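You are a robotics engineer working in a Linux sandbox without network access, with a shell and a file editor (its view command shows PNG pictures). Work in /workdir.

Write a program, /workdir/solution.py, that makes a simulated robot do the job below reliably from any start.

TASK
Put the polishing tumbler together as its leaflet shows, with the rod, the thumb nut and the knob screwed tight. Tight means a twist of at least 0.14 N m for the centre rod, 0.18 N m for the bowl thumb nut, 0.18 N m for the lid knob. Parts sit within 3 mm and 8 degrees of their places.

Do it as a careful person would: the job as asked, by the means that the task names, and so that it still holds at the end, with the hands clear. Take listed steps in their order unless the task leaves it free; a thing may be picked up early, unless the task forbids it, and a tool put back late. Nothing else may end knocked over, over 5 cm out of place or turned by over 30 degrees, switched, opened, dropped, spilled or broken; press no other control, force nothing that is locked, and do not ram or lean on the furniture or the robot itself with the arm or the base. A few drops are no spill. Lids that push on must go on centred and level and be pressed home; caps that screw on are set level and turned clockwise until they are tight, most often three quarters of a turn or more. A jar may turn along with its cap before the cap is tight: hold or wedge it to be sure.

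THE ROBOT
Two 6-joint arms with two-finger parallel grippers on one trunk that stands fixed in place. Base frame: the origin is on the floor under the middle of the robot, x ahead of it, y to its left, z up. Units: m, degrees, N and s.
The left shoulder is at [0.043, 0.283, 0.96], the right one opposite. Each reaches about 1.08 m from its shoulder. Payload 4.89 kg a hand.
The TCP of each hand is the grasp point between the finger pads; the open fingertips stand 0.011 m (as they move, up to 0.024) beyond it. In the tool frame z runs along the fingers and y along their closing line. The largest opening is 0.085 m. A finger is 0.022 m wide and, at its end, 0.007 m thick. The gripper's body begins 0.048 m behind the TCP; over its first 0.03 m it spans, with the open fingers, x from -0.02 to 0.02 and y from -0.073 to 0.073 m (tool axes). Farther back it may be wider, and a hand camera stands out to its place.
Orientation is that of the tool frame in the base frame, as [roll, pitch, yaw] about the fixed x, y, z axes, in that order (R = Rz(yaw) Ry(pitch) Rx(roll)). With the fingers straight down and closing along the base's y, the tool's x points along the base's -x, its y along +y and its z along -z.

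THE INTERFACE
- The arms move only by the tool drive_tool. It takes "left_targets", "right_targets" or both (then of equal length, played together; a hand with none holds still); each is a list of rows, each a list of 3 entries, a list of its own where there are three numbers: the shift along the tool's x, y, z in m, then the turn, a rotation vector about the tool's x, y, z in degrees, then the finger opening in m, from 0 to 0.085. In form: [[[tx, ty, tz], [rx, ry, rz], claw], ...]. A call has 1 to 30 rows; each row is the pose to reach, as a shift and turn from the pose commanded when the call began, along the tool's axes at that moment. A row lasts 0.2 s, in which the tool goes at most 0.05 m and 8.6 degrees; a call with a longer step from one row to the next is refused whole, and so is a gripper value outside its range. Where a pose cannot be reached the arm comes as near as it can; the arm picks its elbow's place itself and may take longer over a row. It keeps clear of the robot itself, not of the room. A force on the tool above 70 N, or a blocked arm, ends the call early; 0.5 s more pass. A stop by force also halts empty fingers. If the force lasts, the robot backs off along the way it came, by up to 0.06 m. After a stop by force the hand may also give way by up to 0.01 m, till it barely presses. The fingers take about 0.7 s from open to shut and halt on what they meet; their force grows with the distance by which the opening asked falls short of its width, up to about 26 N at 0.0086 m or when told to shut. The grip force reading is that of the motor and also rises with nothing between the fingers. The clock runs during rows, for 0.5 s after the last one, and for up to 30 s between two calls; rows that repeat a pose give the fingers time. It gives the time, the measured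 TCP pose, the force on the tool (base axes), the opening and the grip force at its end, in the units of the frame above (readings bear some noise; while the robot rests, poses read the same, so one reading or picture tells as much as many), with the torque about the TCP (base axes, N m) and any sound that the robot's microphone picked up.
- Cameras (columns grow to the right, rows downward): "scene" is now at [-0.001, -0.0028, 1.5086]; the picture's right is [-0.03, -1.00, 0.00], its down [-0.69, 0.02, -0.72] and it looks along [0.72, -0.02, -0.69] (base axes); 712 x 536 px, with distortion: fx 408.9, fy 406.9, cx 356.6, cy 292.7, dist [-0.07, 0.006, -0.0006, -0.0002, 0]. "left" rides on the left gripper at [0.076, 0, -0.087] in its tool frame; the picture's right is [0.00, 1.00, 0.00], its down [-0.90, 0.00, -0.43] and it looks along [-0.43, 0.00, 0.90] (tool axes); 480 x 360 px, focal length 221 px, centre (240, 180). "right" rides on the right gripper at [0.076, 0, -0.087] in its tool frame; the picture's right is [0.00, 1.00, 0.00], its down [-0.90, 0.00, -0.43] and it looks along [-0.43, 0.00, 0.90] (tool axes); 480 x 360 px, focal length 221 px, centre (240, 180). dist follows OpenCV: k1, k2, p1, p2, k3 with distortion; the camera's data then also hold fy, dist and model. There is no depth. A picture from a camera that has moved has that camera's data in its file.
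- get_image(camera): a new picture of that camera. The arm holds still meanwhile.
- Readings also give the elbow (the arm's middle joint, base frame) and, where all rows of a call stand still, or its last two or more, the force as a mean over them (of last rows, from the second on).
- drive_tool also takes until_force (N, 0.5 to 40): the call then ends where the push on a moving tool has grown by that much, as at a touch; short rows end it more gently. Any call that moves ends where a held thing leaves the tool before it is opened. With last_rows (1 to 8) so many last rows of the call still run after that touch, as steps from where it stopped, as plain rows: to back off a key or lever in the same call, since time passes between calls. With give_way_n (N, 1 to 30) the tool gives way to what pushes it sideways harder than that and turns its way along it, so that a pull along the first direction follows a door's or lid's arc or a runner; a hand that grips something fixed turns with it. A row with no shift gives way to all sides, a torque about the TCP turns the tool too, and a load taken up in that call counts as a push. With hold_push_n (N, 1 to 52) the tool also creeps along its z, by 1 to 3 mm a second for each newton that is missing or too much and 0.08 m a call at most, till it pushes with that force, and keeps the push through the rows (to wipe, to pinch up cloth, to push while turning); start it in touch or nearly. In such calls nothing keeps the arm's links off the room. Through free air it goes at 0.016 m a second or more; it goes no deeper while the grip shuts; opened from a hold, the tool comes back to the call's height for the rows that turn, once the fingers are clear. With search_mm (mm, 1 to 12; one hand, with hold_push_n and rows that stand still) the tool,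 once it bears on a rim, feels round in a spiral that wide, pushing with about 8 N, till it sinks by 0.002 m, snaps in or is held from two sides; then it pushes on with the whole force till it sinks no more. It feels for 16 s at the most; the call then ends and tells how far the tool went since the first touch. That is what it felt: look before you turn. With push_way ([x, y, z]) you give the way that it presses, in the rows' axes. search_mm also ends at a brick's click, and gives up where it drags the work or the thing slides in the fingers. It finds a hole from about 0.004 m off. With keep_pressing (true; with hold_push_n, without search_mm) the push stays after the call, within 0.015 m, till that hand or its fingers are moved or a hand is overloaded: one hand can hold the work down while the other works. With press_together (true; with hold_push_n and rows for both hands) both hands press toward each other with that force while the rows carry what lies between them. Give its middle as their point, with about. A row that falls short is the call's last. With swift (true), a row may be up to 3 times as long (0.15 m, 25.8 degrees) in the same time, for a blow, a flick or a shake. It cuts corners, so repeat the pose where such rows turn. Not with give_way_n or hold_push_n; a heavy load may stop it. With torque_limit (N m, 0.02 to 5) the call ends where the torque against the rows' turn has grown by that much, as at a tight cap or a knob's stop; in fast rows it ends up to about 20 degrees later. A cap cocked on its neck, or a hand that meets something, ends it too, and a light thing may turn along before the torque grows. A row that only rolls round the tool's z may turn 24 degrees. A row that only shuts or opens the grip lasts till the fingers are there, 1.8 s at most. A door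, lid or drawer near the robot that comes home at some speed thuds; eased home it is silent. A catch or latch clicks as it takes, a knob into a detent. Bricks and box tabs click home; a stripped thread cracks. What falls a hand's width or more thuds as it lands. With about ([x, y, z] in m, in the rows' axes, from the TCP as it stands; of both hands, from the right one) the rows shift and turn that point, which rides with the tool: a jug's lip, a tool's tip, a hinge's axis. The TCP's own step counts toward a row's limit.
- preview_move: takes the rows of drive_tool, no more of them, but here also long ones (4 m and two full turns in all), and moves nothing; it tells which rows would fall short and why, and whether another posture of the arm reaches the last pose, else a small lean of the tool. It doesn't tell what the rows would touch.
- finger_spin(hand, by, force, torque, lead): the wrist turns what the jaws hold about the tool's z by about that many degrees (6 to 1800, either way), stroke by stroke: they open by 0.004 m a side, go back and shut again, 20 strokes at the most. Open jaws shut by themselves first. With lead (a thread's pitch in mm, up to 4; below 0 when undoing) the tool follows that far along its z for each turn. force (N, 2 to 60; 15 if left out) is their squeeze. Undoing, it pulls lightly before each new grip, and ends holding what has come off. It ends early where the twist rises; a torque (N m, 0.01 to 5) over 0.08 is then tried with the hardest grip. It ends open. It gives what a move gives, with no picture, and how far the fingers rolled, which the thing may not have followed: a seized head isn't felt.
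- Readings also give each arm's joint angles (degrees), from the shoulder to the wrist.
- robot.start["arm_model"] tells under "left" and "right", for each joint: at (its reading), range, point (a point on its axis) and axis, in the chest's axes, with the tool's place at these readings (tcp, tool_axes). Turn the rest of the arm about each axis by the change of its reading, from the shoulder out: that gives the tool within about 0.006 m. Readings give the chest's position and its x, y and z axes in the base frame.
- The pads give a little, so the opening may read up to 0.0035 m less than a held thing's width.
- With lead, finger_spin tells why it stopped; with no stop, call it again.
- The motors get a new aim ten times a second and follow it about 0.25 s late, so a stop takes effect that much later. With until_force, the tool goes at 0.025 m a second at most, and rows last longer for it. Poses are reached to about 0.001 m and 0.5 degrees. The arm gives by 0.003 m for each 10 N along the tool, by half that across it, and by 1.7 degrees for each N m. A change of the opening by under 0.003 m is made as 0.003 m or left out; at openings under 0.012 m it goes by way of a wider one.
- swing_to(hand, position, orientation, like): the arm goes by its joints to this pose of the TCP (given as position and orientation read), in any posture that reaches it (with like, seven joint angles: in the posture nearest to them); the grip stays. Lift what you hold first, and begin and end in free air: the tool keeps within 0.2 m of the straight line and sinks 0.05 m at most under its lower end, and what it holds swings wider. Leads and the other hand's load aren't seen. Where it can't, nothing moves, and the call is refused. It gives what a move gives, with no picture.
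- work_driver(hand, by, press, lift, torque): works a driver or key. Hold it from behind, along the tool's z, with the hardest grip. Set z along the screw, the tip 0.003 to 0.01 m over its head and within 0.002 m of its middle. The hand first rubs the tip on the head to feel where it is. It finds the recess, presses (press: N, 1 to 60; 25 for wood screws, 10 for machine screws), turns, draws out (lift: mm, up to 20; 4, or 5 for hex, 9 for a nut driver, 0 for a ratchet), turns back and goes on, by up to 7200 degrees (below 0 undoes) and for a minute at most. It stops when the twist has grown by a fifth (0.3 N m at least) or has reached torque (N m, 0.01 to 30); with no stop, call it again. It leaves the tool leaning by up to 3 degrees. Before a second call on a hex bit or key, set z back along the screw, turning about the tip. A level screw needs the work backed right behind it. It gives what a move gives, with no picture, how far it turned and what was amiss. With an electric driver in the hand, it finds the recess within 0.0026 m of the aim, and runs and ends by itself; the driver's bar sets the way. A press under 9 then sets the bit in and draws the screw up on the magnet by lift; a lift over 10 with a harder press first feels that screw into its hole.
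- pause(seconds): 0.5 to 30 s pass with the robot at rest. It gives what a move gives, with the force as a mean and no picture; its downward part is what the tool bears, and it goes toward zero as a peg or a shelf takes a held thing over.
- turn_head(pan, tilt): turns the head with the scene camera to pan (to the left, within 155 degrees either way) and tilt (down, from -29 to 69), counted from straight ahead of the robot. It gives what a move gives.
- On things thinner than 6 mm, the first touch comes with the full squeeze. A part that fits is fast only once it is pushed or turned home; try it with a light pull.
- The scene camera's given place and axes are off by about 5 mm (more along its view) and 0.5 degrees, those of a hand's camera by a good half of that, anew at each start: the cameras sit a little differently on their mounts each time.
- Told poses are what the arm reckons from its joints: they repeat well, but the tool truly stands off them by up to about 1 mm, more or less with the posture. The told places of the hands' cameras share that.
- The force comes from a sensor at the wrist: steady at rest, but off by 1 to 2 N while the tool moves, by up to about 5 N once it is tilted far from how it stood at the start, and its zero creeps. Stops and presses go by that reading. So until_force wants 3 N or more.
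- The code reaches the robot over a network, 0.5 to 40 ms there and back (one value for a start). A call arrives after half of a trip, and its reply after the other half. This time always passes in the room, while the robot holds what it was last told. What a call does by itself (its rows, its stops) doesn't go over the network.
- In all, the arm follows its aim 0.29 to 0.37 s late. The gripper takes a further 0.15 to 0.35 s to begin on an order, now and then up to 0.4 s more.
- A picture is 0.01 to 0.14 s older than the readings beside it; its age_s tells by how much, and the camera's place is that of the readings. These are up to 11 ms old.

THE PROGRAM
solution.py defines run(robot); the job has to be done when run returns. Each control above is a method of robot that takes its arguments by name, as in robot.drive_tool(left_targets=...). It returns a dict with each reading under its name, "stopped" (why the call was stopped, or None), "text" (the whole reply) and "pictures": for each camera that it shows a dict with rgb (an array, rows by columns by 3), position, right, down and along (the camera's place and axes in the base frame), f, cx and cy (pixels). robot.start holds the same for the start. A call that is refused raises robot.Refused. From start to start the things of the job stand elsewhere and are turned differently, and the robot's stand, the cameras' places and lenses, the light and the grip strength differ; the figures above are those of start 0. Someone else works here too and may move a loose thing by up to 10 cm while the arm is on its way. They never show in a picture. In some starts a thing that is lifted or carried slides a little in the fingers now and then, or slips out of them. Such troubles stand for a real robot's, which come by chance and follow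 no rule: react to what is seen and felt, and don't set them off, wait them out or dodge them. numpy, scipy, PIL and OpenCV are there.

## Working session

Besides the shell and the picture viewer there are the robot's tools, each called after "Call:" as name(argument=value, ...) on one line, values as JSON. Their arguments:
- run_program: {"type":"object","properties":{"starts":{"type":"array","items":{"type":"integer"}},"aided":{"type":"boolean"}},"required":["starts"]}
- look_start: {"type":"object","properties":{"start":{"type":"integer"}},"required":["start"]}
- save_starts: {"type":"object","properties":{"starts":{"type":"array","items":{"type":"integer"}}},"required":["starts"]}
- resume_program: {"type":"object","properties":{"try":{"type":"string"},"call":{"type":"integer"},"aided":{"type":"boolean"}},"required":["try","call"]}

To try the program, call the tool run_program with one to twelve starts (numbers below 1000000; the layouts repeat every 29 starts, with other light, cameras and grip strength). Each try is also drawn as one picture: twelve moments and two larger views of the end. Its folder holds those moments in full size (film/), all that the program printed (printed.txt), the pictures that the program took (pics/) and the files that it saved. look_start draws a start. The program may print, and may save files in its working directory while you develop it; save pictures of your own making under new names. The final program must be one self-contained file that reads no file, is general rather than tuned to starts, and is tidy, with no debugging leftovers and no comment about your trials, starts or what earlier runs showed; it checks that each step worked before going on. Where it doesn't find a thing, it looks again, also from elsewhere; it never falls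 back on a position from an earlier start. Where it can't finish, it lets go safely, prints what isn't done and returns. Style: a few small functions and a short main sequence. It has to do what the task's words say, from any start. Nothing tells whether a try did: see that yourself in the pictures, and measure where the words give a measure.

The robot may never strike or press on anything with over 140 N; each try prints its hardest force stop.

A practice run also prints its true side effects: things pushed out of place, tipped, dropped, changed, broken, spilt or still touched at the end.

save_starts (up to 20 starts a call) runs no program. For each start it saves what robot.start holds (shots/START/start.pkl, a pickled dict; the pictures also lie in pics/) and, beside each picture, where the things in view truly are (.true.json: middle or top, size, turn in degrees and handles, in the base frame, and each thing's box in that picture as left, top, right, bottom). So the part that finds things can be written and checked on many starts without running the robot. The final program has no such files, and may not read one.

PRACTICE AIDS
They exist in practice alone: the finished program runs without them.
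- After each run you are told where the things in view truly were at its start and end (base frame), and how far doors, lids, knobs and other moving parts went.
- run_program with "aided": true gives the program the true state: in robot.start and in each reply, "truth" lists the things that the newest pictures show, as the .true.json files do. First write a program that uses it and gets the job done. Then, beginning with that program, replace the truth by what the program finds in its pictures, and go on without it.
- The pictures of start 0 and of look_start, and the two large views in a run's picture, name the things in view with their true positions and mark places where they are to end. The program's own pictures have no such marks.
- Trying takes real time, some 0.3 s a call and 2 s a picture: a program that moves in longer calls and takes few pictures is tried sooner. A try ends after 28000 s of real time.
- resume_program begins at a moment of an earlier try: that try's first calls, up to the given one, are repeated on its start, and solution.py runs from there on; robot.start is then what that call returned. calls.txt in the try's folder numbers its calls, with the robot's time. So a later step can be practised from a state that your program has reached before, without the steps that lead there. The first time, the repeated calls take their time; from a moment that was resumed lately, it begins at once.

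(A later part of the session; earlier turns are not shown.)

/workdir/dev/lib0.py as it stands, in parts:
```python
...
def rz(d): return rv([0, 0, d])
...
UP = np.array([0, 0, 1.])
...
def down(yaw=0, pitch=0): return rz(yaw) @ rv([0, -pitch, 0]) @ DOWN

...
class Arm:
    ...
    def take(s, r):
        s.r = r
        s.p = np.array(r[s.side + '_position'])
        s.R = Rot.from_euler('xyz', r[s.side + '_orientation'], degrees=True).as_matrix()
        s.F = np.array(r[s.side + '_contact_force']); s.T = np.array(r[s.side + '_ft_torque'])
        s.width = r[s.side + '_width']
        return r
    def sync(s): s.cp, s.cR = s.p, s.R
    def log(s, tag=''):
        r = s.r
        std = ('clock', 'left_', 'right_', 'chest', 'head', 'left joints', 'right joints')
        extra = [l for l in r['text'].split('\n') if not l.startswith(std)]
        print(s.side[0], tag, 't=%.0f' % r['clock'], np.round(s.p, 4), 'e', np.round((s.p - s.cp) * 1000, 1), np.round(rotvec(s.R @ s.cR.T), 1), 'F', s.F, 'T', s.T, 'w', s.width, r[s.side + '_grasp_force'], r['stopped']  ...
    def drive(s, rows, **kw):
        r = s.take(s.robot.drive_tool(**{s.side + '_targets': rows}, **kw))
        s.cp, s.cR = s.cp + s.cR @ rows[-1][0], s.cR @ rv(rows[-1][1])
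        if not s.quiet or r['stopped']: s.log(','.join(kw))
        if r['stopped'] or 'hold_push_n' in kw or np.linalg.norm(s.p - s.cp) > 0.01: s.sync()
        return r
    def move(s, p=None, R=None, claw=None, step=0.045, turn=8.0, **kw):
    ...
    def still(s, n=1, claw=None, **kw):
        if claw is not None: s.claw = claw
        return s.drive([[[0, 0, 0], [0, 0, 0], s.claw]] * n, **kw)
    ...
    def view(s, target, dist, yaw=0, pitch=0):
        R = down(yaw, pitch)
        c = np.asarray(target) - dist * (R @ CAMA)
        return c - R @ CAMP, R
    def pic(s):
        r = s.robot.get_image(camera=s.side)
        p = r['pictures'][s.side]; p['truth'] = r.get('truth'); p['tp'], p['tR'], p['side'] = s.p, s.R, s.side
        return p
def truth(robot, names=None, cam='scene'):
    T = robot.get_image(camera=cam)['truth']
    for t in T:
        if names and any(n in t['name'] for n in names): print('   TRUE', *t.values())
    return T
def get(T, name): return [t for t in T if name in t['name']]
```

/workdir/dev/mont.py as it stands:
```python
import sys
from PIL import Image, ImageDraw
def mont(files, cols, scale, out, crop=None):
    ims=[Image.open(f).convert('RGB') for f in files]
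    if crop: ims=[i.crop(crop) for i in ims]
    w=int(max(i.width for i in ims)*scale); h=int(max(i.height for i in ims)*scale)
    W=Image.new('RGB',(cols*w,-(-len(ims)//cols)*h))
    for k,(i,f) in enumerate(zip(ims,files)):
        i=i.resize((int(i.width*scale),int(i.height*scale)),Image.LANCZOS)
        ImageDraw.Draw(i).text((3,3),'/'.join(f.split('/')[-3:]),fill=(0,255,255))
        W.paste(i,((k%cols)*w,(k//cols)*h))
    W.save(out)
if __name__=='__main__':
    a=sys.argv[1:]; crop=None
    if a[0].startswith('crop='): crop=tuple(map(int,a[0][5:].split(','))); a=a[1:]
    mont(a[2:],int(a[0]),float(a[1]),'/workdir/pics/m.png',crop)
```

View /workdir/pics/m.png

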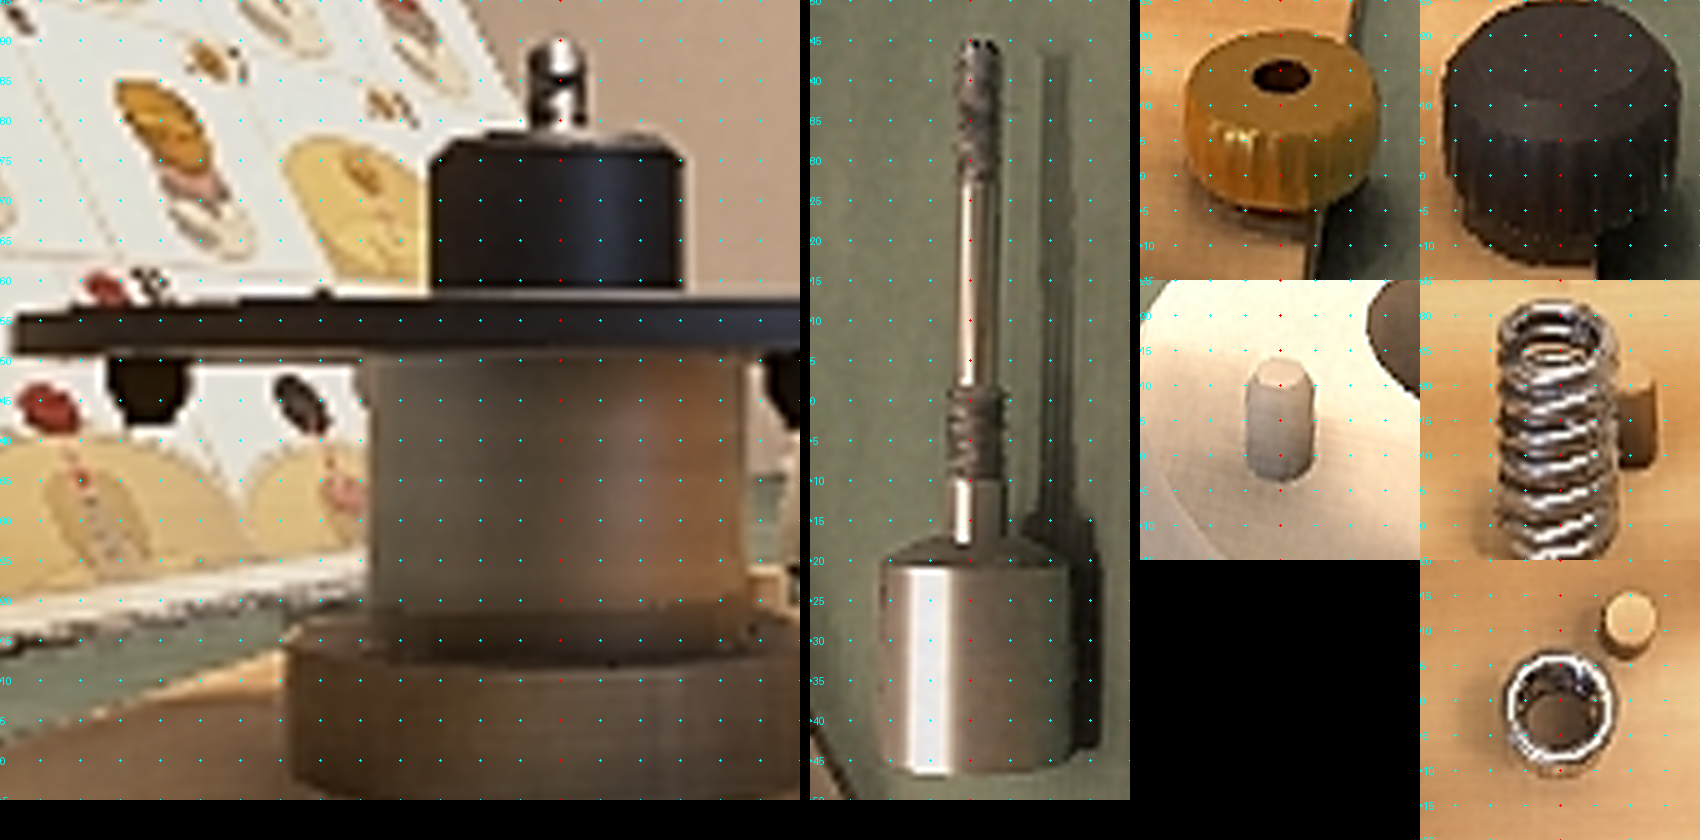

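```bash
cd /workdir && cat dev/lib0.py > solution.py; cat >> solution.py <<'EOF'

def run(robot):
    L, Rr = Arm(robot, 'left'), Arm(robot, 'right')
    T = robot.start['truth']; a = L; a.quiet = True
    b = get(T, 'base')[0]; B = np.array(b['centre']); B[2] = 0.74
    for w in (0.085, 0.06, 0.045, 0.03, 0.018, 0.0):
        a.move([0.665, 0.03, 0.775], down(0), w); a.still(3); a.move([0.665, 0.03, 0.74], step=0.001, until_force=3); 
    a.move(a.cp + 0.15 * UP, claw=0.04)
    posts = [B + rz(b['yaw'] + 45 + 90 * k) @ [0.052, 0, 0.05] for k in range(4)]
    S = sorted(get(T, 'coil'), key=lambda t: t['tilt'])
    for s, post in zip(S, posts):
        c = np.array(s['centre'])
        if s['tilt'] == 0:
            R = R2 = down(0); g = c + 0.0225 * UP; g2 = post + 0.0375 * UP
        else:
            R = down(s['yaw'] - 90, 45); g = c + [0, 0, 0.0015] - 0.0235 * R[:, 2]
            g = c - 0.0235 * R[:, 2] + 0.001 * UP + rz(s['yaw'] - 90) @ [0.008, 0, 0]
            R2 = down(-90, -45); g2 = post + 0.015 * UP + R2 @ R.T @ (g - c)
        a.move([*g[:2], 0.88], R, 0.035); a.move(g + 0.02 * UP); a.move(g, until_force=6); a.still(1, claw=0.01); a.log('grip')
        a.move([*g[:2], 0.88]); a.move([*g2[:2], 0.88], R2); a.move(g2 + 0.016 * UP); a.pic()
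        a.move(g2 - 0.004 * UP, step=0.002, until_force=4); a.log('down')
        for f in (8, 20): a.still(8, hold_push_n=f, push_way=(a.cR.T @ -UP).tolist()); a.log('push %d' % f)
        a.move(a.cp + 0.003 * UP); a.log('pull')
        a.move(a.cp - 0.003 * UP)
        a.still(1, claw=0.035); a.move([*g2[:2], 0.88]); truth(robot, ['coil', 'base'], 'left')
    t = get(T, 'motor')[0]; c = np.array(t['centre']); c[2] = 0.748
    g = c + (0.059 + 0.022) * UP
    a.move([*g[:2], 0.9], down(0), 0.06); a.move(g + 0.02 * UP); a.move(g, until_force=6); a.still(1, claw=0.0); a.log('grip')
    a.move([*g[:2], 0.92]); a.still(3); a.log('lifted'); g2 = B + (0.03 + 0.059 + 0.022) * UP
    a.move([*g2[:2], 0.92], down(b['yaw'] - t['yaw'])); a.pic(); a.move(g2 + 0.025 * UP); a.move(g2 - 0.004 * UP, step=0.002, until_force=6); a.log('down')
    for f in (8, 20, 40): a.still(8, hold_push_n=f); a.log('push %d' % f)
    a.move(a.cp + 0.003 * UP); a.log('pull')
    a.move(a.cp - 0.003 * UP)
    a.still(1, claw=0.06); a.move([*g2[:2], 0.92]); truth(robot, ['coil', 'base', 'motor'], 'left')
EOF
```

```text
(no output)
```

Call:
run_program(starts=[10], aided=true)

```text
start 10: the program ran to its end; ended at 159 s after 101 calls; force stops 3, the hardest at 70 N; side effects: none; picture: runs/005_start10/film.png
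truly, at the start (base frame, m): tumbler base middle [0.777, -0.017, 0.771], turned -87.0 degrees; coil spring middle [0.798, 0.107, 0.763], turned 97.0 degrees; coil spring middle [0.775, 0.174, 0.763], turned 149.0 degrees; coil spring middle [0.757, 0.078, 0.748], turned -4.0 degrees; coil spring middle [0.86, 0.145, 0.763], turned -90.0 degrees; motor plate middle [0.865, 0.27, 0.792], turned -90.0 degrees; rubber cushion middle [0.695, 0.27, 0.762], turned -90.0 degrees; tumbler bowl middle [0.875, -0.23, 0.783], turned -90.0 degrees; tumbler lid middle [0.659, -0.232, 0.76], turned 35.0 degrees; lid washer middle [0.655, -0.375, 0.758], turned -90.0 degrees; centre rod middle [0.928, -0.373, 0.76], turned -83.0 degrees; bowl thumb nut middle [0.839, -0.363, 0.755], turned 30.0 degrees; lid knob middle [0.748, -0.411, 0.757], turned 121.0 degrees; spring board middle [0.78, 0.23, 0.752], turned -90.0 degrees; bowl board middle [0.785, -0.28, 0.754], turned -90.0 degrees
truly, at the end (base frame, m): tumbler base middle [0.776, -0.017, 0.771], turned -86.0 degrees; coil spring middle [0.742, -0.057, 0.805], turned 22.0 degrees; coil spring middle [0.738, 0.017, 0.805], turned -94.0 degrees; motor plate middle [0.777, -0.018, 0.814], turned -87.0 degrees; tumbler bowl middle [0.875, -0.23, 0.783], turned -90.0 degrees; tumbler lid middle [0.659, -0.232, 0.76], turned 35.0 degrees; lid washer middle [0.655, -0.375, 0.758], turned -90.0 degrees; centre rod middle [0.928, -0.373, 0.76], turned -83.0 degrees; bowl thumb nut middle [0.839, -0.363, 0.755], turned 30.0 degrees; lid knob middle [0.748, -0.411, 0.757], turned 121.0 degrees; spring board middle [0.78, 0.23, 0.752], turned -90.0 degrees; bowl board middle [0.785, -0.28, 0.754], turned -90.0 degrees; tumbler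 leaflet middle [1.128, -0.039, 0.873], turned -98.0 degrees
[0.018, 0.018, 0.03] -94.0 0 [0.79, 0.82]
l grip t=137 [0.8648 0.2699 0.8282] e [-0.2 -0.1 -0.8] [-0.   0.1  0.1] F [-0.4 -0.1  1.6] T [-0.05  0.03  0.02] w 0.0319 21.3  stops so far: 3, the hardest at 70 N
l lifted t=140 [0.8649 0.2701 0.9191] e [-0.1  0.1 -0.9] [-0.   0.1  0.1] F [ 0.4  0.5 -4.3] T [-0.1   0.06 -0.01] w 0.0319 20.8  stops so far: 3, the hardest at 70 N
l until_force t=146 [ 0.7768 -0.0174  0.8502] e [-0.2 -0.4  3.2] [-0.   0.1 -0. ] F [ 1.   0.8 -1.4] T [-0.16  0.12  0.04] w 0.0319 20.3 stopped in row 15 (left hand): the force on the tool changed by as much as was asked; the commanded pose now lies on the row's line, as far along as the tool got stops so far: 3, the hardest at 70 N stopped in row 15 (left hand): the force on the tool changed by as much as was asked; the commanded pose now lies on the row's line, as far along as the tool got
l down t=146 [ 0.7768 -0.0174  0.8502] e [0. 0. 0.] [0. 0. 0.] F [ 1.   0.8 -1.4] T [-0.16  0.12  0.04] w 0.0319 20.3 stopped in row 15 (left hand): the force on the tool changed by as much as was asked; the commanded pose now lies on the row's line, as far along as the tool got stops so far: 3, the hardest at 70 N stopped in row 15 (left hand): the force on the tool changed by as much as was asked; the commanded pose now lies on the row's line, as far along as the tool got
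l push 8 t=149 [ 0.7768 -0.0174  0.8502] e [0. 0. 0.] [0. 0. 0.] F [0.  1.3 4.2] T [-0.11  0.2   0.02] w 0.0319 20.6  stops so far: 3, the hardest at 70 N
l push 20 t=151 [ 0.7769 -0.0175  0.8502] e [0. 0. 0.] [0. 0. 0.] F [-2.3  2.5 14.6] T [-0.04  0.29  0.01] w 0.0319 20.7  stops so far: 3, the hardest at 70 N
l push 40 t=153 [ 0.777  -0.0174  0.8483] e [0. 0. 0.] [0. 0. 0.] F [-7.4  4.7 35.9] T [0.11 0.41 0.01] w 0.0319 21.0  stops so far: 3, the hardest at 70 N
l pull t=154 [ 0.777  -0.0174  0.8483] e [ 0.  0. -3.] [ 0.  -0.1 -0. ] F [-3.   3.2 30.1] T [ 0.08  0.34 -0.01] w 0.0319 20.6  stops so far: 3, the hardest at 70 N
   TRUE tumbler base [0.776, -0.017, 0.771] [0.156, 0.156, 0.062] -86.0 0 [0.74, 0.802]
   TRUE coil spring [0.816, -0.052, 0.805] [0.018, 0.018, 0.03] 106.0 0 [0.79, 0.82]
   TRUE coil spring [0.811, 0.022, 0.805] [0.018, 0.018, 0.03] 158.0 0 [0.79, 0.82]
   TRUE coil spring [0.742, -0.057, 0.805] [0.018, 0.018, 0.03] 22.0 180 [0.79, 0.82]
   TRUE coil spring [0.738, 0.017, 0.805] [0.018, 0.018, 0.03] -94.0 0 [0.79, 0.82]
   TRUE motor plate [0.777, -0.018, 0.814] [0.132, 0.132, 0.089] -87.0 0 [0.77, 0.859]
```

```bash
cd /workdir && d=$(ls -d runs/* | tail -1); head -34 $d/printed.txt | sed 's/ e \[[^]]*\] \[[^]]*\]//' | cut -c1-260
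```

```text
l until_force t=9 [0.6652 0.0297 0.7509] F [0.4 0.1 1.3] T [-0.04  0.04  0.01] w 0.0851 0.1 stopped in row 28 (left hand): the force on the tool changed by as much as was asked; the commanded pose now lies on the row's line, as far along as the tool got stoppe
l until_force t=16 [0.6649 0.0303 0.7588] F [-0.1  0.6  0.5] T [-0.1  -0.01  0.01] w 0.0604 0.0 stopped in row 19 (left hand): the force on the tool changed by as much as was asked; the commanded pose now lies on the row's line, as far along as the tool got st
l until_force t=23 [0.6647 0.0299 0.7618] F [ 0.3 -0.3  0.5] T [0.02 0.03 0.04] w 0.0452 0.1 stopped in row 16 (left hand): the force on the tool changed by as much as was asked; the commanded pose now lies on the row's line, as far along as the tool got stopp
l until_force t=29 [0.665  0.0297 0.7637] F [ 0.2 -0.2  0.5] T [-0.01  0.01  0.01] w 0.0304 0.0 stopped in row 14 (left hand): the force on the tool changed by as much as was asked; the commanded pose now lies on the row's line, as far along as the tool got st
l until_force t=35 [0.665  0.0308 0.7642] F [0.  0.3 1.1] T [-0.07  0.01  0.01] w 0.0184 0.1 stopped in row 13 (left hand): the force on the tool changed by as much as was asked; the commanded pose now lies on the row's line, as far along as the tool got stopp
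l until_force t=41 [0.6652 0.0297 0.7639] F [0.5 0.2 1. ] T [-0.05  0.06  0.02] w 0.0 15.0 stopped in row 15 (left hand): the force on the tool changed by as much as was asked; the commanded pose now lies on the row's line, as far along as the tool got stopped
l grip t=48 [0.7984 0.107  0.7851] F [0.1 0.1 1.2] T [-0.04  0.01  0.03] w 0.0181 14.7 
l until_force t=56 [ 0.8161 -0.0518  0.8271] F [-0.2  0.3  0.8] T [-0.09 -0.03 -0.01] w 0.0181 14.9 stopped in row 11 (left hand): the force on the tool changed by as much as was asked; the commanded pose now lies on the row's line, as far along as the tool go
l down t=56 [ 0.8161 -0.0518  0.8271] F [-0.2  0.3  0.8] T [-0.09 -0.03 -0.01] w 0.0181 14.9 stopped in row 11 (left hand): the force on the tool changed by as much as was asked; the commanded pose now lies on the row's line, as far along as the tool got stopp
l push 8 t=58 [ 0.8161 -0.0518  0.8271] F [-1.8  1.3  6.6] T [-0.07  0.01 -0.02] w 0.0181 15.2 
l hold_push_n,push_way t=60 [ 0.8162 -0.0513  0.8144] F [ 0.5 -0.7 -0.1] T [ 0.08  0.08 -0.02] w 0.0177 14.1 stopped in row 8 (left hand): the force on the tool passed its limit at 70 N (the readings are from after the stop); the commanded pose is now the meas
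l push 20 t=60 [ 0.8162 -0.0513  0.8144] F [ 0.5 -0.7 -0.1] T [ 0.08  0.08 -0.02] w 0.0177 14.1 stopped in row 8 (left hand): the force on the tool passed its limit at 70 N (the readings are from after the stop); the commanded pose is now the measured one stop
l pull t=61 [ 0.8164 -0.0515  0.8172] F [ 0.3 -0.4 -0.5] T [0.02 0.03 0.  ] w 0.0177 13.9  stops so far: 1, the hardest at 70 N
   TRUE tumbler base [0.777, -0.017, 0.771] [0.156, 0.156, 0.062] -87.0 0 [0.74, 0.802]
   TRUE coil spring [0.816, -0.051, 0.805] [0.018, 0.018, 0.03] 106.0 0 [0.79, 0.82]
   TRUE coil spring [0.775, 0.174, 0.763] [0.018, 0.018, 0.03] 149.0 0 [0.748, 0.778]
   TRUE coil spring [0.757, 0.078, 0.748] [0.018, 0.018, 0.03] -4.0 90 [0.737, 0.76]
   TRUE coil spring [0.86, 0.145, 0.763] [0.018, 0.018, 0.03] -90.0 0 [0.748, 0.778]
l grip t=70 [0.7754 0.1738 0.7847] F [0.5 0.3 0.2] T [-0.06  0.1   0.03] w 0.0173 14.6  stops so far: 1, the hardest at 70 N
l until_force t=76 [0.8123 0.0219 0.8358] F [ 0.3  0.8 -0.5] T [-0.04  0.04  0.03] w 0.0173 14.7 stopped in row 7 (left hand): the force on the tool changed by as much as was asked; the commanded pose now lies on the row's line, as far along as the tool got st
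l down t=76 [0.8123 0.0219 0.8358] F [ 0.3  0.8 -0.5] T [-0.04  0.04  0.03] w 0.0173 14.7 stopped in row 7 (left hand): the force on the tool changed by as much as was asked; the commanded pose now lies on the row's line, as far along as the tool got stops so 
l push 8 t=78 [0.8126 0.0219 0.8265] F [1.3 3.1 7.2] T [0.08 0.03 0.01] w 0.0167 13.4  stops so far: 1, the hardest at 70 N
l hold_push_n,push_way t=80 [0.8123 0.0219 0.8143] F [-0.2  1.4  0.7] T [-0.09  0.02 -0.01] w 0.0163 14.0 stopped in row 8 (left hand): the force on the tool passed its limit at 70 N (the readings are from after the stop); the commanded pose is now the measure
l push 20 t=80 [0.8123 0.0219 0.8143] F [-0.2  1.4  0.7] T [-0.09  0.02 -0.01] w 0.0163 14.0 stopped in row 8 (left hand): the force on the tool passed its limit at 70 N (the readings are from after the stop); the commanded pose is now the measured one stops s
l pull t=81 [0.8124 0.0217 0.8169] F [ 0.7  0.6 -0.1] T [-0.07  0.1  -0.03] w 0.0163 13.5  stops so far: 2, the hardest at 70 N
   TRUE tumbler base [0.777, -0.017, 0.771] [0.156, 0.156, 0.062] -87.0 0 [0.74, 0.802]
   TRUE coil spring [0.816, -0.051, 0.805] [0.018, 0.018, 0.03] 106.0 0 [0.79, 0.82]
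   TRUE coil spring [0.811, 0.022, 0.805] [0.018, 0.018, 0.03] 157.0 0 [0.79, 0.82]
   TRUE coil spring [0.757, 0.078, 0.748] [0.018, 0.018, 0.03] -4.0 90 [0.737, 0.76]
   TRUE coil spring [0.86, 0.145, 0.763] [0.018, 0.018, 0.03] -90.0 0 [0.748, 0.778]
l grip t=89 [0.8603 0.1446 0.7858] F [0.4 0.5 0.7] T [-0.08  0.04  0.01] w 0.0181 14.7  stops so far: 2, the hardest at 70 N
l until_force t=95 [0.7384 0.0175 0.8278] F [0.6 1.1 1.8] T [-0.2   0.08 -0.01] w 0.0181 14.6 stopped in row 11 (left hand): the force on the tool changed by as much as was asked; the commanded pose now lies on the row's line, as far along as the tool got stop
l down t=95 [0.7384 0.0175 0.8278] F [0.6 1.1 1.8] T [-0.2   0.08 -0.01] w 0.0181 14.6 stopped in row 11 (left hand): the force on the tool changed by as much as was asked; the commanded pose now lies on the row's line, as far along as the tool got stops so fa
l push 8 t=98 [0.7382 0.0174 0.8276] F [-0.9  1.7  7.1] T [-0.17  0.08 -0.02] w 0.0181 15.1  stops so far: 2, the hardest at 70 N
```

```bash
cd /workdir && grep -ci -e click -e sound -e heard runs/005_start10/printed.txt; tail -2 runs/005_start10/calls.txt; sed -n 42,46p runs/005_start10/printed.txt | cut -c1-140
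python3 - <<'EOF'
s=open('/workdir/dev/lib0.py').read()
a=s.index("    def log("); b=s.index("    def drive(")
s=s[:a]+'''    def log(s, tag=''):
        r = s.r
        std = ('clock', 'left_', 'right_', 'chest', 'head', 'left joints', 'right joints', 'stops so far')
        extra = ' | '.join(l.split('; the commanded')[0] for l in r['text'].split('\\n') if not l.startswith(std)).replace('the force on the tool changed by as much as was asked', 'touch')
        print(s.side[0], tag, 't=%.0f' % r['clock'], np.round(s.p * 1000, 1), 'F', s.F, 'T', s.T, 'w %.1f' % (s.width * 1000), r[s.side + '_grasp_force'], extra)
'''+s[b:]
s=s.replace("if not s.quiet or r['stopped']:","if not s.quiet or r['stopped'] or 'reach' in r['text'] or 'sound' in r['text'] or 'heard' in r['text']:")
s=s.replace("print('   TRUE', *t.values())","print('   TRUE', t['name'], t['centre'], t['yaw'], t['tilt'], t['foot_top_z'])")
s+='''def tip(w): return 0.0242 - 0.0133 * ((w - 0.012) / 0.073) ** 2
'''
open('/workdir/dev/lib0.py','w').write(s)
EOF
cat dev/lib0.py > solution.py; cat >> solution.py <<'EOF'

def run(robot):
    L, Rr = Arm(robot, 'left'), Arm(robot, 'right')
    a = L; L.quiet = Rr.quiet = True
    B = np.array([0.7768, -0.0175, 0.74]); c = np.array([0.695, 0.27, 0.76])
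    # cushion by its wall
    R = down(0); off = R[:, 1] * 0.0315
    g = c + off + (tip(0.029) - 0.002) * UP
    a.move([*g[:2], 0.9], R, 0.04); a.move(g + 0.02 * UP); a.move(g, until_force=6); a.still(1, claw=0.022); a.log('grip')
    a.move([*g[:2], 0.9]); a.still(3); a.log('lifted'); truth(robot, ['cush'], 'left')
    g2 = B + off + (0.1075 + tip(0.029)) * UP
    a.move([*g2[:2], 0.9]); a.move(g2, step=0.002, until_force=4); a.log('down'); truth(robot, ['cush'], 'left')
    a.still(1, claw=0.037); a.log('open'); truth(robot, ['cush'], 'left'); a.move([*g2[:2], 0.93]); truth(robot, ['cush'], 'left')
    a.move([0.6, 0.3, 1.0])
    a = Rr
    c = np.array([0.928, -0.373, 0.7605]); ax = rz(-83 - 90) @ [1, 0, 0]
    a.move(*a.view(c, 0.2, 0, 20)); a.pic()
EOF
```

```text
0
100 158.5 s drive_tool
101 158.6 s get_image
   TRUE coil spring [0.738, 0.017, 0.805] [0.018, 0.018, 0.03] -94.0 0 [0.79, 0.82]
l grip t=112 [0.7586 0.0858 0.7648] e [ 1.  -0.8 -0.8] [-0.1  0.  -0.2] F [-0.1  0.   4.2] T [ 0.06 -0.02  0.02] w 0.0167 21.1  stops so far
l until_force t=120 [ 0.7414 -0.0672  0.8277] e [-0.8  6.1 18.1] [-0.  -0.1 -0.1] F [1.2 1.3 0.5] T [-0.07  0.16  0.1 ] w 0.0167 20.7 stoppe
l down t=120 [ 0.7414 -0.0672  0.8277] e [0. 0. 0.] [0. 0. 0.] F [1.2 1.3 0.5] T [-0.07  0.16  0.1 ] w 0.0167 20.7 stopped in row 12 (left h
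l push 8 t=122 [ 0.7416 -0.0671  0.8207] e [0. 0. 0.] [0. 0. 0.] F [1.8 2.4 7. ] T [0.05 0.18 0.11] w 0.0167 20.8  stops so far: 3, the hard
```

Call:
resume_program(try="runs/005_start10", call=100, aided=true)

```text
start 10: the program ran to its end; ended at 184 s after 17 calls; force stops 3, the hardest at 70 N; side effects: none; picture: runs/006_start10/film.png
truly, at the start (base frame, m): tumbler base middle [0.777, -0.017, 0.771], turned -87.0 degrees; coil spring middle [0.798, 0.107, 0.763], turned 97.0 degrees; coil spring middle [0.775, 0.174, 0.763], turned 149.0 degrees; coil spring middle [0.757, 0.078, 0.748], turned -4.0 degrees; coil spring middle [0.86, 0.145, 0.763], turned -90.0 degrees; motor plate middle [0.865, 0.27, 0.792], turned -90.0 degrees; rubber cushion middle [0.695, 0.27, 0.762], turned -90.0 degrees; tumbler bowl middle [0.875, -0.23, 0.783], turned -90.0 degrees; tumbler lid middle [0.659, -0.232, 0.76], turned 35.0 degrees; lid washer middle [0.655, -0.375, 0.758], turned -90.0 degrees; centre rod middle [0.928, -0.373, 0.76], turned -83.0 degrees; bowl thumb nut middle [0.839, -0.363, 0.755], turned 30.0 degrees; lid knob middle [0.748, -0.411, 0.757], turned 121.0 degrees; spring board middle [0.78, 0.23, 0.752], turned -90.0 degrees; bowl board middle [0.785, -0.28, 0.754], turned -90.0 degrees
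truly, at the end (base frame, m): tumbler base middle [0.776, -0.017, 0.771], turned -86.0 degrees; coil spring middle [0.742, -0.057, 0.805], turned 22.0 degrees; coil spring middle [0.738, 0.017, 0.805], turned -94.0 degrees; motor plate middle [0.777, -0.018, 0.814], turned -86.0 degrees; rubber cushion middle [0.776, -0.02, 0.827], turned -90.0 degrees; tumbler bowl middle [0.875, -0.23, 0.783], turned -90.0 degrees; tumbler lid middle [0.659, -0.232, 0.76], turned 35.0 degrees; lid washer middle [0.655, -0.375, 0.758], turned -90.0 degrees; centre rod middle [0.928, -0.373, 0.76], turned -83.0 degrees; bowl thumb nut middle [0.839, -0.363, 0.755], turned 30.0 degrees; lid knob middle [0.748, -0.411, 0.757], turned 121.0 degrees; bowl board middle [0.785, -0.28, 0.754], turned -90.0 degrees; spring board middle [0.78, 0.23, 0.752], turned -90.0 degrees; blue cloth middle [1.254, -0.452, 0.757], its own corners [[1.239, -0.326, 0.742], [1.26, -0.431, 0.741], [1.351, -0.566, 0.748], [1.187, -0.422, 0.741]], 28% lying open; tumbler leaflet middle [1.128, -0.039, 0.873], turned -98.0 degrees
l grip t=166 [695.4 301.5 780.8] F [-0.1  0.8  0.6] T [-0.12 -0.01  0.  ] w 30.0 19.8 
l lifted t=169 [695.6 301.7 899.6] F [ 1.   0.3 -0.3] T [-0.09  0.15 -0.02] w 30.0 19.6 
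   TRUE rubber cushion [0.695, 0.271, 0.881] -90.0 0 [0.879, 0.883]
l down t=176 [777.   14.5 871.5] F [0.8 2.5 0.6] T [-0.11  0.11  0.03] w 31.5 20.8 
   TRUE rubber cushion [0.777, -0.016, 0.852] -90.0 0 [0.85, 0.855]
l open t=178 [777.   15.  871.8] F [0.5 2.9 0.9] T [-0.06  0.11  0.02] w 37.2 0.1 
   TRUE rubber cushion [0.776, -0.02, 0.827] -90.0 0 [0.825, 0.829]
   TRUE rubber cushion [0.776, -0.02, 0.827] -90.0 0 [0.825, 0.829]
```

```bash
cd /workdir && d=$(ls -d runs/* | tail -1); ls $d/pics/*.png; python3 dev/mont.py 3 1.0 $(ls $d/pics/*.png | tail -5); tail -1 $d/calls.txt
```

```text
runs/006_start10/pics/133_left.png
runs/006_start10/pics/137_left.png
runs/006_start10/pics/139_left.png
runs/006_start10/pics/141_left.png
runs/006_start10/pics/144_right.png
117 184.0 s get_image
```

View /workdir/pics/m.png

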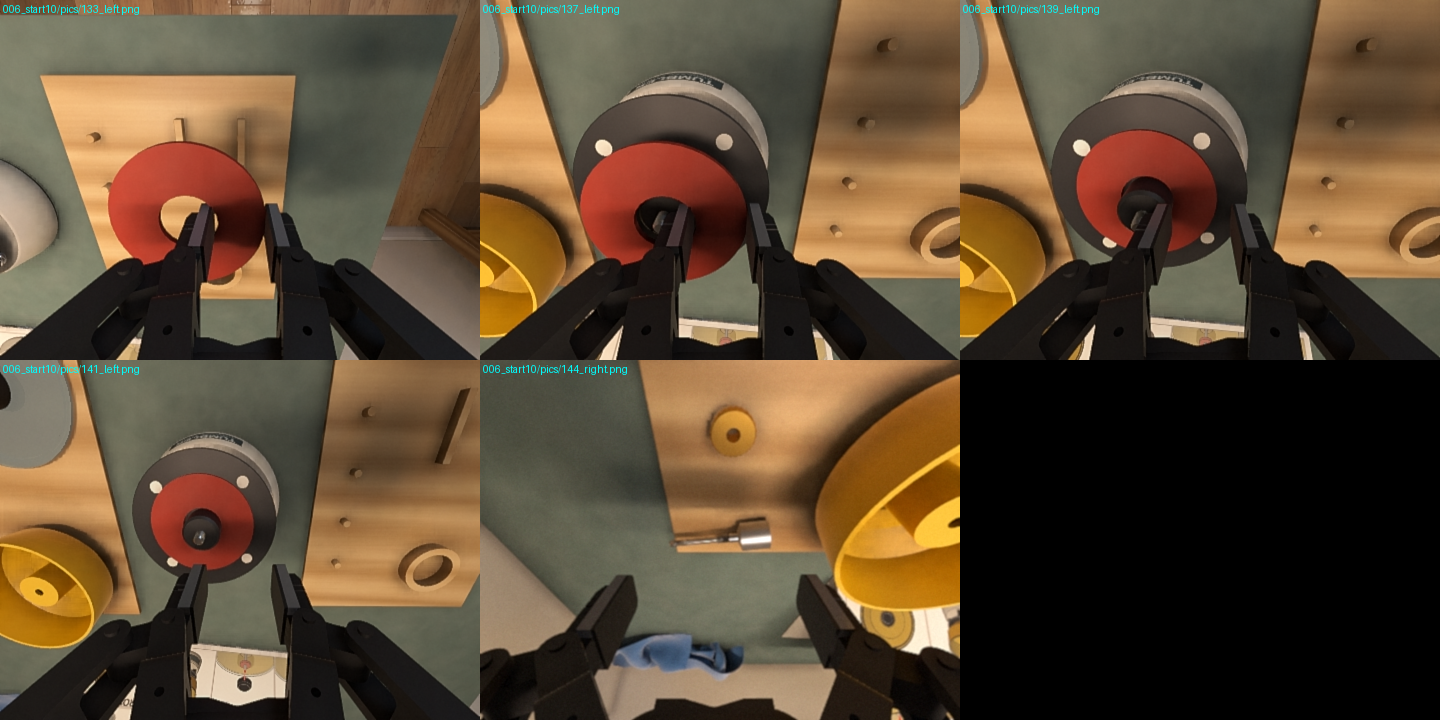

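```bash
cd /workdir && cat dev/lib0.py > solution.py; cat >> solution.py <<'EOF'

def run(robot):
    a = Arm(robot, 'right'); a.quiet = True
    B = np.array([0.7768, -0.018, 0.74])
    c = np.array([0.928, -0.373, 0.7605]); u = rz(-83) @ [1, 0, 0]
    s = c - 0.030 * u
    R = down(97, 15); g = s - 0.017 * R[:, 2]
    a.move([*g[:2], 0.87], R, 0.045); a.move(g + 0.02 * UP); a.move(g, until_force=6); a.still(1, claw=0.0); a.log('grip')
    a.move([*g[:2], 0.87]); a.still(3); a.log('lifted'); truth(robot, ['rod'], 'right')
    s = np.array([0.68, -0.105, 0.7525]); R = down(0, 15); g = s - 0.017 * R[:, 2]
    a.move([*g[:2], 0.87], R); a.move(g + 0.01 * UP); a.move(g - 0.003 * UP, step=0.002, until_force=4); a.still(1, claw=0.045); a.move([*g[:2], 0.84]); t = get(truth(robot, ['rod'], 'right'), 'rod')[0]
    s = np.array(t['centre']) + [0.030, 0, 0]; s[2] = 0.7525
    R = down(0, 45); g = s - 0.021 * R[:, 2]
    a.move([*g[:2], 0.84], R); a.move(g + 0.02 * UP); a.move(g, until_force=6); a.still(1, claw=0.0); a.log('grip')
    a.move([*g[:2], 0.87]); R = down(-90, -45); s = np.array([0.66, -0.09, 0.7545]); g = s - 0.021 * R[:, 2]
    a.move([*g[:2], 0.87], R);  truth(robot, ['rod'], 'right'); a.move(g + 0.01 * UP); a.move(g - 0.003 * UP, step=0.002, until_force=4); a.still(1, claw=0.045); a.move(g - 0.07 * R[:, 2])
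    a.move([*s[:2], 0.88], down(0)); t = get(truth(robot, ['rod'], 'right'), 'rod')[0]
    s = np.array([*t['centre'][:2], 0.74]); H = 0.047 + 0.024
    a.move(s + H * UP, down(90), 0.03); a.still(1, claw=0); a.log('grip1'); a.still(1, claw=0.03); a.move(R=down(0)); a.still(1, claw=0); a.log('grip2')
    a.move([*s[:2], 0.95]); g = B + (0.107 + H) * UP; a.move([*g[:2], 0.95]); truth(robot, ['rod', 'motor'], 'right')
    a.move(g + 0.016 * UP); a.move(g, step=0.001, until_force=4); truth(robot, ['rod'], 'right')
    a.still(4, hold_push_n=5); a.log('push'); truth(robot, ['rod'], 'right')
    for k in range(4):
        a.take(robot.finger_spin(hand='right', by=720, force=40, torque=0.2, lead=1.25)); a.sync(); a.log('spin'); truth(robot, ['rod', 'base', 'motor'], 'right')
EOF
```

```text
(no output)
```

Call:
resume_program(try="runs/006_start10", call=116, aided=true)

```text
start 10: the program ran to its end; ended at 456 s after 47 calls; force stops 0; side effects: none; picture: runs/007_start10/film.png
truly, at the start (base frame, m): tumbler base middle [0.777, -0.017, 0.771], turned -87.0 degrees; coil spring middle [0.798, 0.107, 0.763], turned 97.0 degrees; coil spring middle [0.775, 0.174, 0.763], turned 149.0 degrees; coil spring middle [0.757, 0.078, 0.748], turned -4.0 degrees; coil spring middle [0.86, 0.145, 0.763], turned -90.0 degrees; motor plate middle [0.865, 0.27, 0.792], turned -90.0 degrees; rubber cushion middle [0.695, 0.27, 0.762], turned -90.0 degrees; tumbler bowl middle [0.875, -0.23, 0.783], turned -90.0 degrees; tumbler lid middle [0.659, -0.232, 0.76], turned 35.0 degrees; lid washer middle [0.655, -0.375, 0.758], turned -90.0 degrees; centre rod middle [0.928, -0.373, 0.76], turned -83.0 degrees; bowl thumb nut middle [0.839, -0.363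, 0.755], turned 30.0 degrees; lid knob middle [0.748, -0.411, 0.757], turned 121.0 degrees; spring board middle [0.78, 0.23, 0.752], turned -90.0 degrees; bowl board middle [0.785, -0.28, 0.754], turned -90.0 degrees
truly, at the end (base frame, m): tumbler base middle [0.776, -0.017, 0.771], turned -86.0 degrees; coil spring middle [0.741, -0.056, 0.805], turned 21.0 degrees; coil spring middle [0.738, 0.018, 0.805], turned -94.0 degrees; motor plate middle [0.776, -0.018, 0.814], turned -87.0 degrees; rubber cushion middle [0.776, -0.019, 0.827], turned -91.0 degrees; tumbler bowl middle [0.875, -0.23, 0.783], turned -90.0 degrees; tumbler lid middle [0.659, -0.232, 0.76], turned 34.0 degrees; centre rod middle [0.776, -0.018, 0.892], turned -98.0 degrees; spring board middle [0.78, 0.23, 0.752], turned -90.0 degrees; bowl board middle [0.785, -0.28, 0.754], turned -90.0 degrees; tumbler leaflet middle [1.128, -0.039, 0.873], turned -98.0 degrees
0.928, -0.373, 0.853] 5.0 90 [0.84, 0.866]
r until_force t=201 [ 677.2 -104.9  769.8] F [-1.1 -0.1  0. ] T [ 0.   -0.21  0.04] w 24.9 20.8 stopped in row 7 (right hand): touch
   TRUE centre rod [0.651, -0.112, 0.749] -102.0 99 [0.726, 0.773]
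r grip t=209 [ 666.2 -112.4  767.2] F [-3.  -0.7 -0.4] T [-0.03 -0.42  0.05] w 24.9 20.9 
   TRUE centre rod [0.66, -0.086, 0.886] -123.0 9 [0.839, 0.932]
r until_force t=218 [ 659.7 -105.2  770.3] F [-0.5 -0.3  0.1] T [ 0.11 -0.1  -0.05] w 24.9 20.7 stopped in row 7 (right hand): touch
   TRUE centre rod [0.659, -0.093, 0.784] -123.0 0 [0.74, 0.829]
r grip1 t=228 [659.5 -92.9 810.7] F [ 0.2 -0.2 -0.1] T [ 0.04 -0.01  0.03] w 5.5 19.0 
r grip2 t=234 [659.3 -93.  810.6] F [0.  0.7 0. ] T [-0.03 -0.02  0.02] w 5.5 19.1 
   TRUE motor plate [0.777, -0.018, 0.814] -86.0 0 [0.77, 0.859]
   TRUE centre rod [0.777, -0.018, 0.925] -123.0 0 [0.88, 0.969]
r until_force t=241 [776.7 -18.  925. ] F [ 0.2 -0.3  0.5] T [0.06 0.06 0.02] w 5.5 19.4 stopped in row 13 (right hand): touch
   TRUE centre rod [0.777, -0.018, 0.899] -123.0 0 [0.855, 0.944]
r push t=242 [776.7 -18.  925. ] F [ 0.  -0.5  4. ] T [0.04 0.09 0.02] w 5.5 19.8 
   TRUE centre rod [0.777, -0.018, 0.899] -123.0 0 [0.855, 0.944]
r spin t=296 [777.7 -18.4 922. ] F [-0.1 -0.2 -0.5] T [ 0.02 -0.01  0.01] w 12.7 0.1 fingers rolled: 720.0 | strokes: 6
   TRUE tumbler base [0.776, -0.017, 0.771] -86.0 0 [0.74, 0.802]
   TRUE motor plate [0.777, -0.018, 0.814] -86.0 0 [0.77, 0.859]
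   TRUE centre rod [0.777, -0.018, 0.897] -114.0 0 [0.852, 0.941]
r spin t=349 [776.4 -17.9 921.3] F [-0.3  0.2 -0.2] T [-0.01 -0.05  0.  ] w 12.7 0.0 fingers rolled: 720.0 | strokes: 6
   TRUE tumbler base [0.776, -0.017, 0.771] -86.0 0 [0.74, 0.802]
   TRUE motor plate [0.777, -0.018, 0.814] -87.0 0 [0.77, 0.859]
   TRUE centre rod [0.777, -0.018, 0.894] -96.0 0 [0.85, 0.939]
r spin t=403 [776.4 -17.8 919.4] F [ 0.2  0.2 -0.4] T [-0.03  0.02  0.02] w 12.7 0.1 fingers rolled: 720.0 | strokes: 6
   TRUE tumbler base [0.776, -0.017, 0.771] -86.0 0 [0.74, 0.802]
   TRUE motor plate [0.776, -0.018, 0.814] -87.0 0 [0.77, 0.859]
   TRUE centre rod [0.776, -0.018, 0.892] -83.0 0 [0.847, 0.936]
r spin t=456 [776.2 -18.  921. ] F [ 0.1 -0.2 -0.2] T [0.03 0.   0.01] w 12.7 0.1 fingers rolled: 720.0 | strokes: 6
   TRUE tumbler base [0.776, -0.017, 0.771] -86.0 0 [0.74, 0.802]
   TRUE motor plate [0.776, -0.018, 0.814] -87.0 0 [0.77, 0.859]
   TRUE centre rod [0.776, -0.018, 0.892] -98.0 0 [0.847, 0.936]
```

```bash
cd /workdir; tail -9 runs/007_start10/calls.txt; cat dev/lib0.py > solution.py; cat >> solution.py <<'EOF'

def run(robot):
    a = Arm(robot, 'right'); a.quiet = True
    B = np.array([0.7764, -0.018, 0.74])
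    def spin(by, tq, lead):
        r = a.take(robot.finger_spin(hand='right', by=by, force=30, torque=tq, lead=lead)); a.sync(); a.claw = a.width; a.log('spin'); return r
    def twist(tq):
        a.still(1, claw=0); a.still(3); a.log('shut')
        a.drive([[[0, 0, 0], [0, 0, 1.0 * k], 0] for k in range(1, 31)], torque_limit=tq); a.log('twist'); a.still(3); a.log('rest'); a.still(1, claw=0.045)
    a.still(1, claw=0.04); a.move(B + (0.107 + 0.024 + 0.008) * UP, step=0.002, until_force=4); a.log('palm')
    a.move(a.cp + 0.002 * UP)
    spin(720, 0.22, 1.25); truth(robot, ['rod', 'base', 'motor'], 'right')
    twist(0.3); truth(robot, ['rod', 'base', 'motor'], 'right')
    a.move([*B[:2], 1.0]); 
    def pick(c, h, w):
        g = np.array([*c[:2], c[2] + h + tip(w)])
        a.move([*g[:2], 1.03], down(90), w + 0.015); a.move(g + 0.02 * UP); a.move(g, until_force=5); a.still(1, claw=0); a.still(1, claw=w + 0.01); a.move(R=down(0)); a.still(1, claw=0); a.log('grip')
        a.move([*g[:2], 1.03]); a.still(3); a.log('lifted')
    def put(z, h, w, name):
        a.move([*B[:2], 1.03]); a.move(B + (0.199 + h + tip(w)) * UP); a.pic(); a.move(B + (z - 0.002 + h + tip(w)) * UP, step=0.002, until_force=4); truth(robot, [name], 'right')
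    pick([0.875, -0.23, 0.748], 0.04, 0.044); put(0.089, 0.04, 0.044, 'bowl'); a.still(1, claw=0.055); a.move([*B[:2], 1.03]); a.pic()
    pick([0.839, -0.363, 0.748], 0.004, 0.028); put(0.141, 0.004, 0.028, 'nut')
    for k in range(3):
        r = spin(1800, 0.26, 1.25); truth(robot, ['nut', 'base', 'tumbler bowl'], 'right')
        if r['fingers rolled'] < 1790: break
    twist(0.3); truth(robot, ['nut', 'base', 'motor'], 'right'); a.move([*B[:2], 1.03])
    pick([0.659, -0.232, 0.748], 0.012, 0.04); put(0.153, 0.012, 0.04, 'tumbler lid'); a.still(1, claw=0.055); a.move([*B[:2], 1.03]); a.pic()
    pick([0.655, -0.375, 0.756], 0.0005, 0.026); put(0.177, 0.0005, 0.026, 'washer'); a.still(1, claw=0.04); a.move([*B[:2], 1.03]); a.pic()
    pick([0.748, -0.411, 0.748], 0.005, 0.034); put(0.183, 0.005, 0.034, 'knob')
    for k in range(3):
        r = spin(1800, 0.26, 1.0); truth(robot, ['knob', 'base'], 'right')
        if r['fingers rolled'] < 1790: break
    twist(0.3); a.move([*B[:2], 1.03]); a.move([0.6, -0.3, 1.03]); print(list(r))
EOF
```

```text
155 242.4 s get_image
156 296.0 s finger_spin
157 296.0 s get_image
158 349.4 s finger_spin
159 349.4 s get_image
160 402.7 s finger_spin
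161 402.7 s get_image
162 456.4 s finger_spin
163 456.4 s get_image
```

Call:
resume_program(try="runs/007_start10", call=160, aided=true)

```text
start 10: the program ran to its end; ended at 745 s after 110 calls; force stops 0; side effects: none; picture: runs/008_start10/film.png
truly, at the start (base frame, m): tumbler base middle [0.777, -0.017, 0.771], turned -87.0 degrees; coil spring middle [0.798, 0.107, 0.763], turned 97.0 degrees; coil spring middle [0.775, 0.174, 0.763], turned 149.0 degrees; coil spring middle [0.757, 0.078, 0.748], turned -4.0 degrees; coil spring middle [0.86, 0.145, 0.763], turned -90.0 degrees; motor plate middle [0.865, 0.27, 0.792], turned -90.0 degrees; rubber cushion middle [0.695, 0.27, 0.762], turned -90.0 degrees; tumbler bowl middle [0.875, -0.23, 0.783], turned -90.0 degrees; tumbler lid middle [0.659, -0.232, 0.76], turned 35.0 degrees; lid washer middle [0.655, -0.375, 0.758], turned -90.0 degrees; centre rod middle [0.928, -0.373, 0.76], turned -83.0 degrees; bowl thumb nut middle [0.839, -0.363, 0.755], turned 30.0 degrees; lid knob middle [0.748, -0.411, 0.757], turned 121.0 degrees; spring board middle [0.78, 0.23, 0.752], turned -90.0 degrees; bowl board middle [0.785, -0.28, 0.754], turned -90.0 degrees
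truly, at the end (base frame, m): tumbler base middle [0.776, -0.017, 0.771], turned -86.0 degrees; coil spring middle [0.811, 0.022, 0.805], turned 158.0 degrees; coil spring middle [0.738, 0.018, 0.805], turned -94.0 degrees; motor plate middle [0.777, -0.017, 0.814], turned -88.0 degrees; rubber cushion middle [0.776, -0.019, 0.827], turned -92.0 degrees; tumbler bowl middle [0.777, -0.018, 0.864], turned -91.0 degrees; tumbler lid middle [0.777, -0.018, 0.906], turned 32.0 degrees; lid knob middle [0.777, -0.017, 0.932], turned 148.0 degrees; spring board middle [0.78, 0.23, 0.752], turned -90.0 degrees; bowl board middle [0.785, -0.28, 0.754], turned -90.0 degrees
58.8 -232.   781.6] F [-0.4 -0.3  1. ] T [-0.15  0.09 -0.02] w 39.1 20.4 
r lifted t=597 [ 658.7 -232.  1029.5] F [-0.1 -0.2 -2. ] T [ 0.03 -0.03 -0.01] w 39.1 20.9 
r until_force t=606 [776.4 -18.4 927.5] F [-0.4 -0.6  0.5] T [ 0.01 -0.05  0.03] w 39.1 20.8 stopped in row 25 (right hand): touch
   TRUE tumbler lid [0.776, -0.018, 0.906] 34.0 0 [0.893, 0.919]
r grip t=622 [ 655.3 -374.4  780. ] F [ 0.  -0.1 -0.1] T [ 0.01 -0.02  0.01] w 26.0 21.1 
r lifted t=625 [ 655.7 -374.7 1030.3] F [-0.6 -0.2 -0.8] T [ 0.02 -0.1  -0.02] w 26.0 21.1 
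r until_force t=632 [775.8 -17.5 942.4] F [-0.6 -0.2  0.8] T [ 0.   -0.1   0.01] w 26.0 21.1 stopped in row 13 (right hand): touch
   TRUE lid washer [0.776, -0.018, 0.921] -90.0 0 [0.919, 0.924]
r grip t=649 [ 749.3 -410.2  774.7] F [-0.4 -0.2 -0.1] T [ 0.03 -0.07  0.02] w 33.6 20.5 
r lifted t=652 [ 748.5 -411.6 1028.9] F [-0.3  0.  -0.7] T [-0.01 -0.05 -0.01] w 33.6 20.9 
r until_force t=659 [776.4 -18.  952.7] F [-0.1  1.3 -1. ] T [-0.06 -0.03  0.03] w 33.6 20.3 stopped in row 10 (right hand): touch
   TRUE lid knob [0.776, -0.018, 0.935] 122.0 0 [0.926, 0.945]
r spin t=728 [776.5 -17.6 949.8] F [-0.2  0.5 -0.1] T [-0.08 -0.04  0.  ] w 50.3 0.1 fingers rolled: 1030.0 | strokes: 7
   TRUE tumbler base [0.776, -0.017, 0.771] -86.0 0 [0.74, 0.802]
   TRUE lid knob [0.776, -0.017, 0.932] 173.0 0 [0.923, 0.942]
r shut t=731 [776.5 -17.6 949.9] F [-0.1  0.4  0. ] T [-0.05 -0.06  0.01] w 33.6 20.8 
r torque_limit t=738 [776.8 -18.6 950.2] F [-1.6  4.2 -0.2] T [0.11 0.   0.13] w 33.3 20.9 right hand out of reach, approached as far as the arm can: row 29 (row 29: joint 6 at its end (1 is at the shoulder); short by 0.002 m and 3.0 degrees)
r twist t=738 [776.8 -18.6 950.2] F [-1.6  4.2 -0.2] T [0.11 0.   0.13] w 33.3 20.9 right hand out of reach, approached as far as the arm can: row 29 (row 29: joint 6 at its end (1 is at the shoulder); short by 0.002 m and 3.0 degrees)
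r rest t=740 [776.8 -18.8 950.2] F [-1.1  3.6  0.1] T [0.13 0.02 0.1 ] w 33.3 21.2 
['stopped', 'text', 'clock', 'left_position', 'left_orientation', 'left_contact_force', 'left_mean force', 'left_ft_torque', 'left_width', 'left_grasp_force', 'left_joint angles', 'left_elbow', 'right_position', 'right_orientation', 'right_contact_force', 'right_mean force', 'right_ft_torque', 'right_width', 'right_grasp_force', 'right_joint angles', 'right_elbow', 'chest position', 'chest axes', 'head pan, tilt', 'stops so far', 'fingers rolled', 'strokes', 'truth', 'pictures']
```

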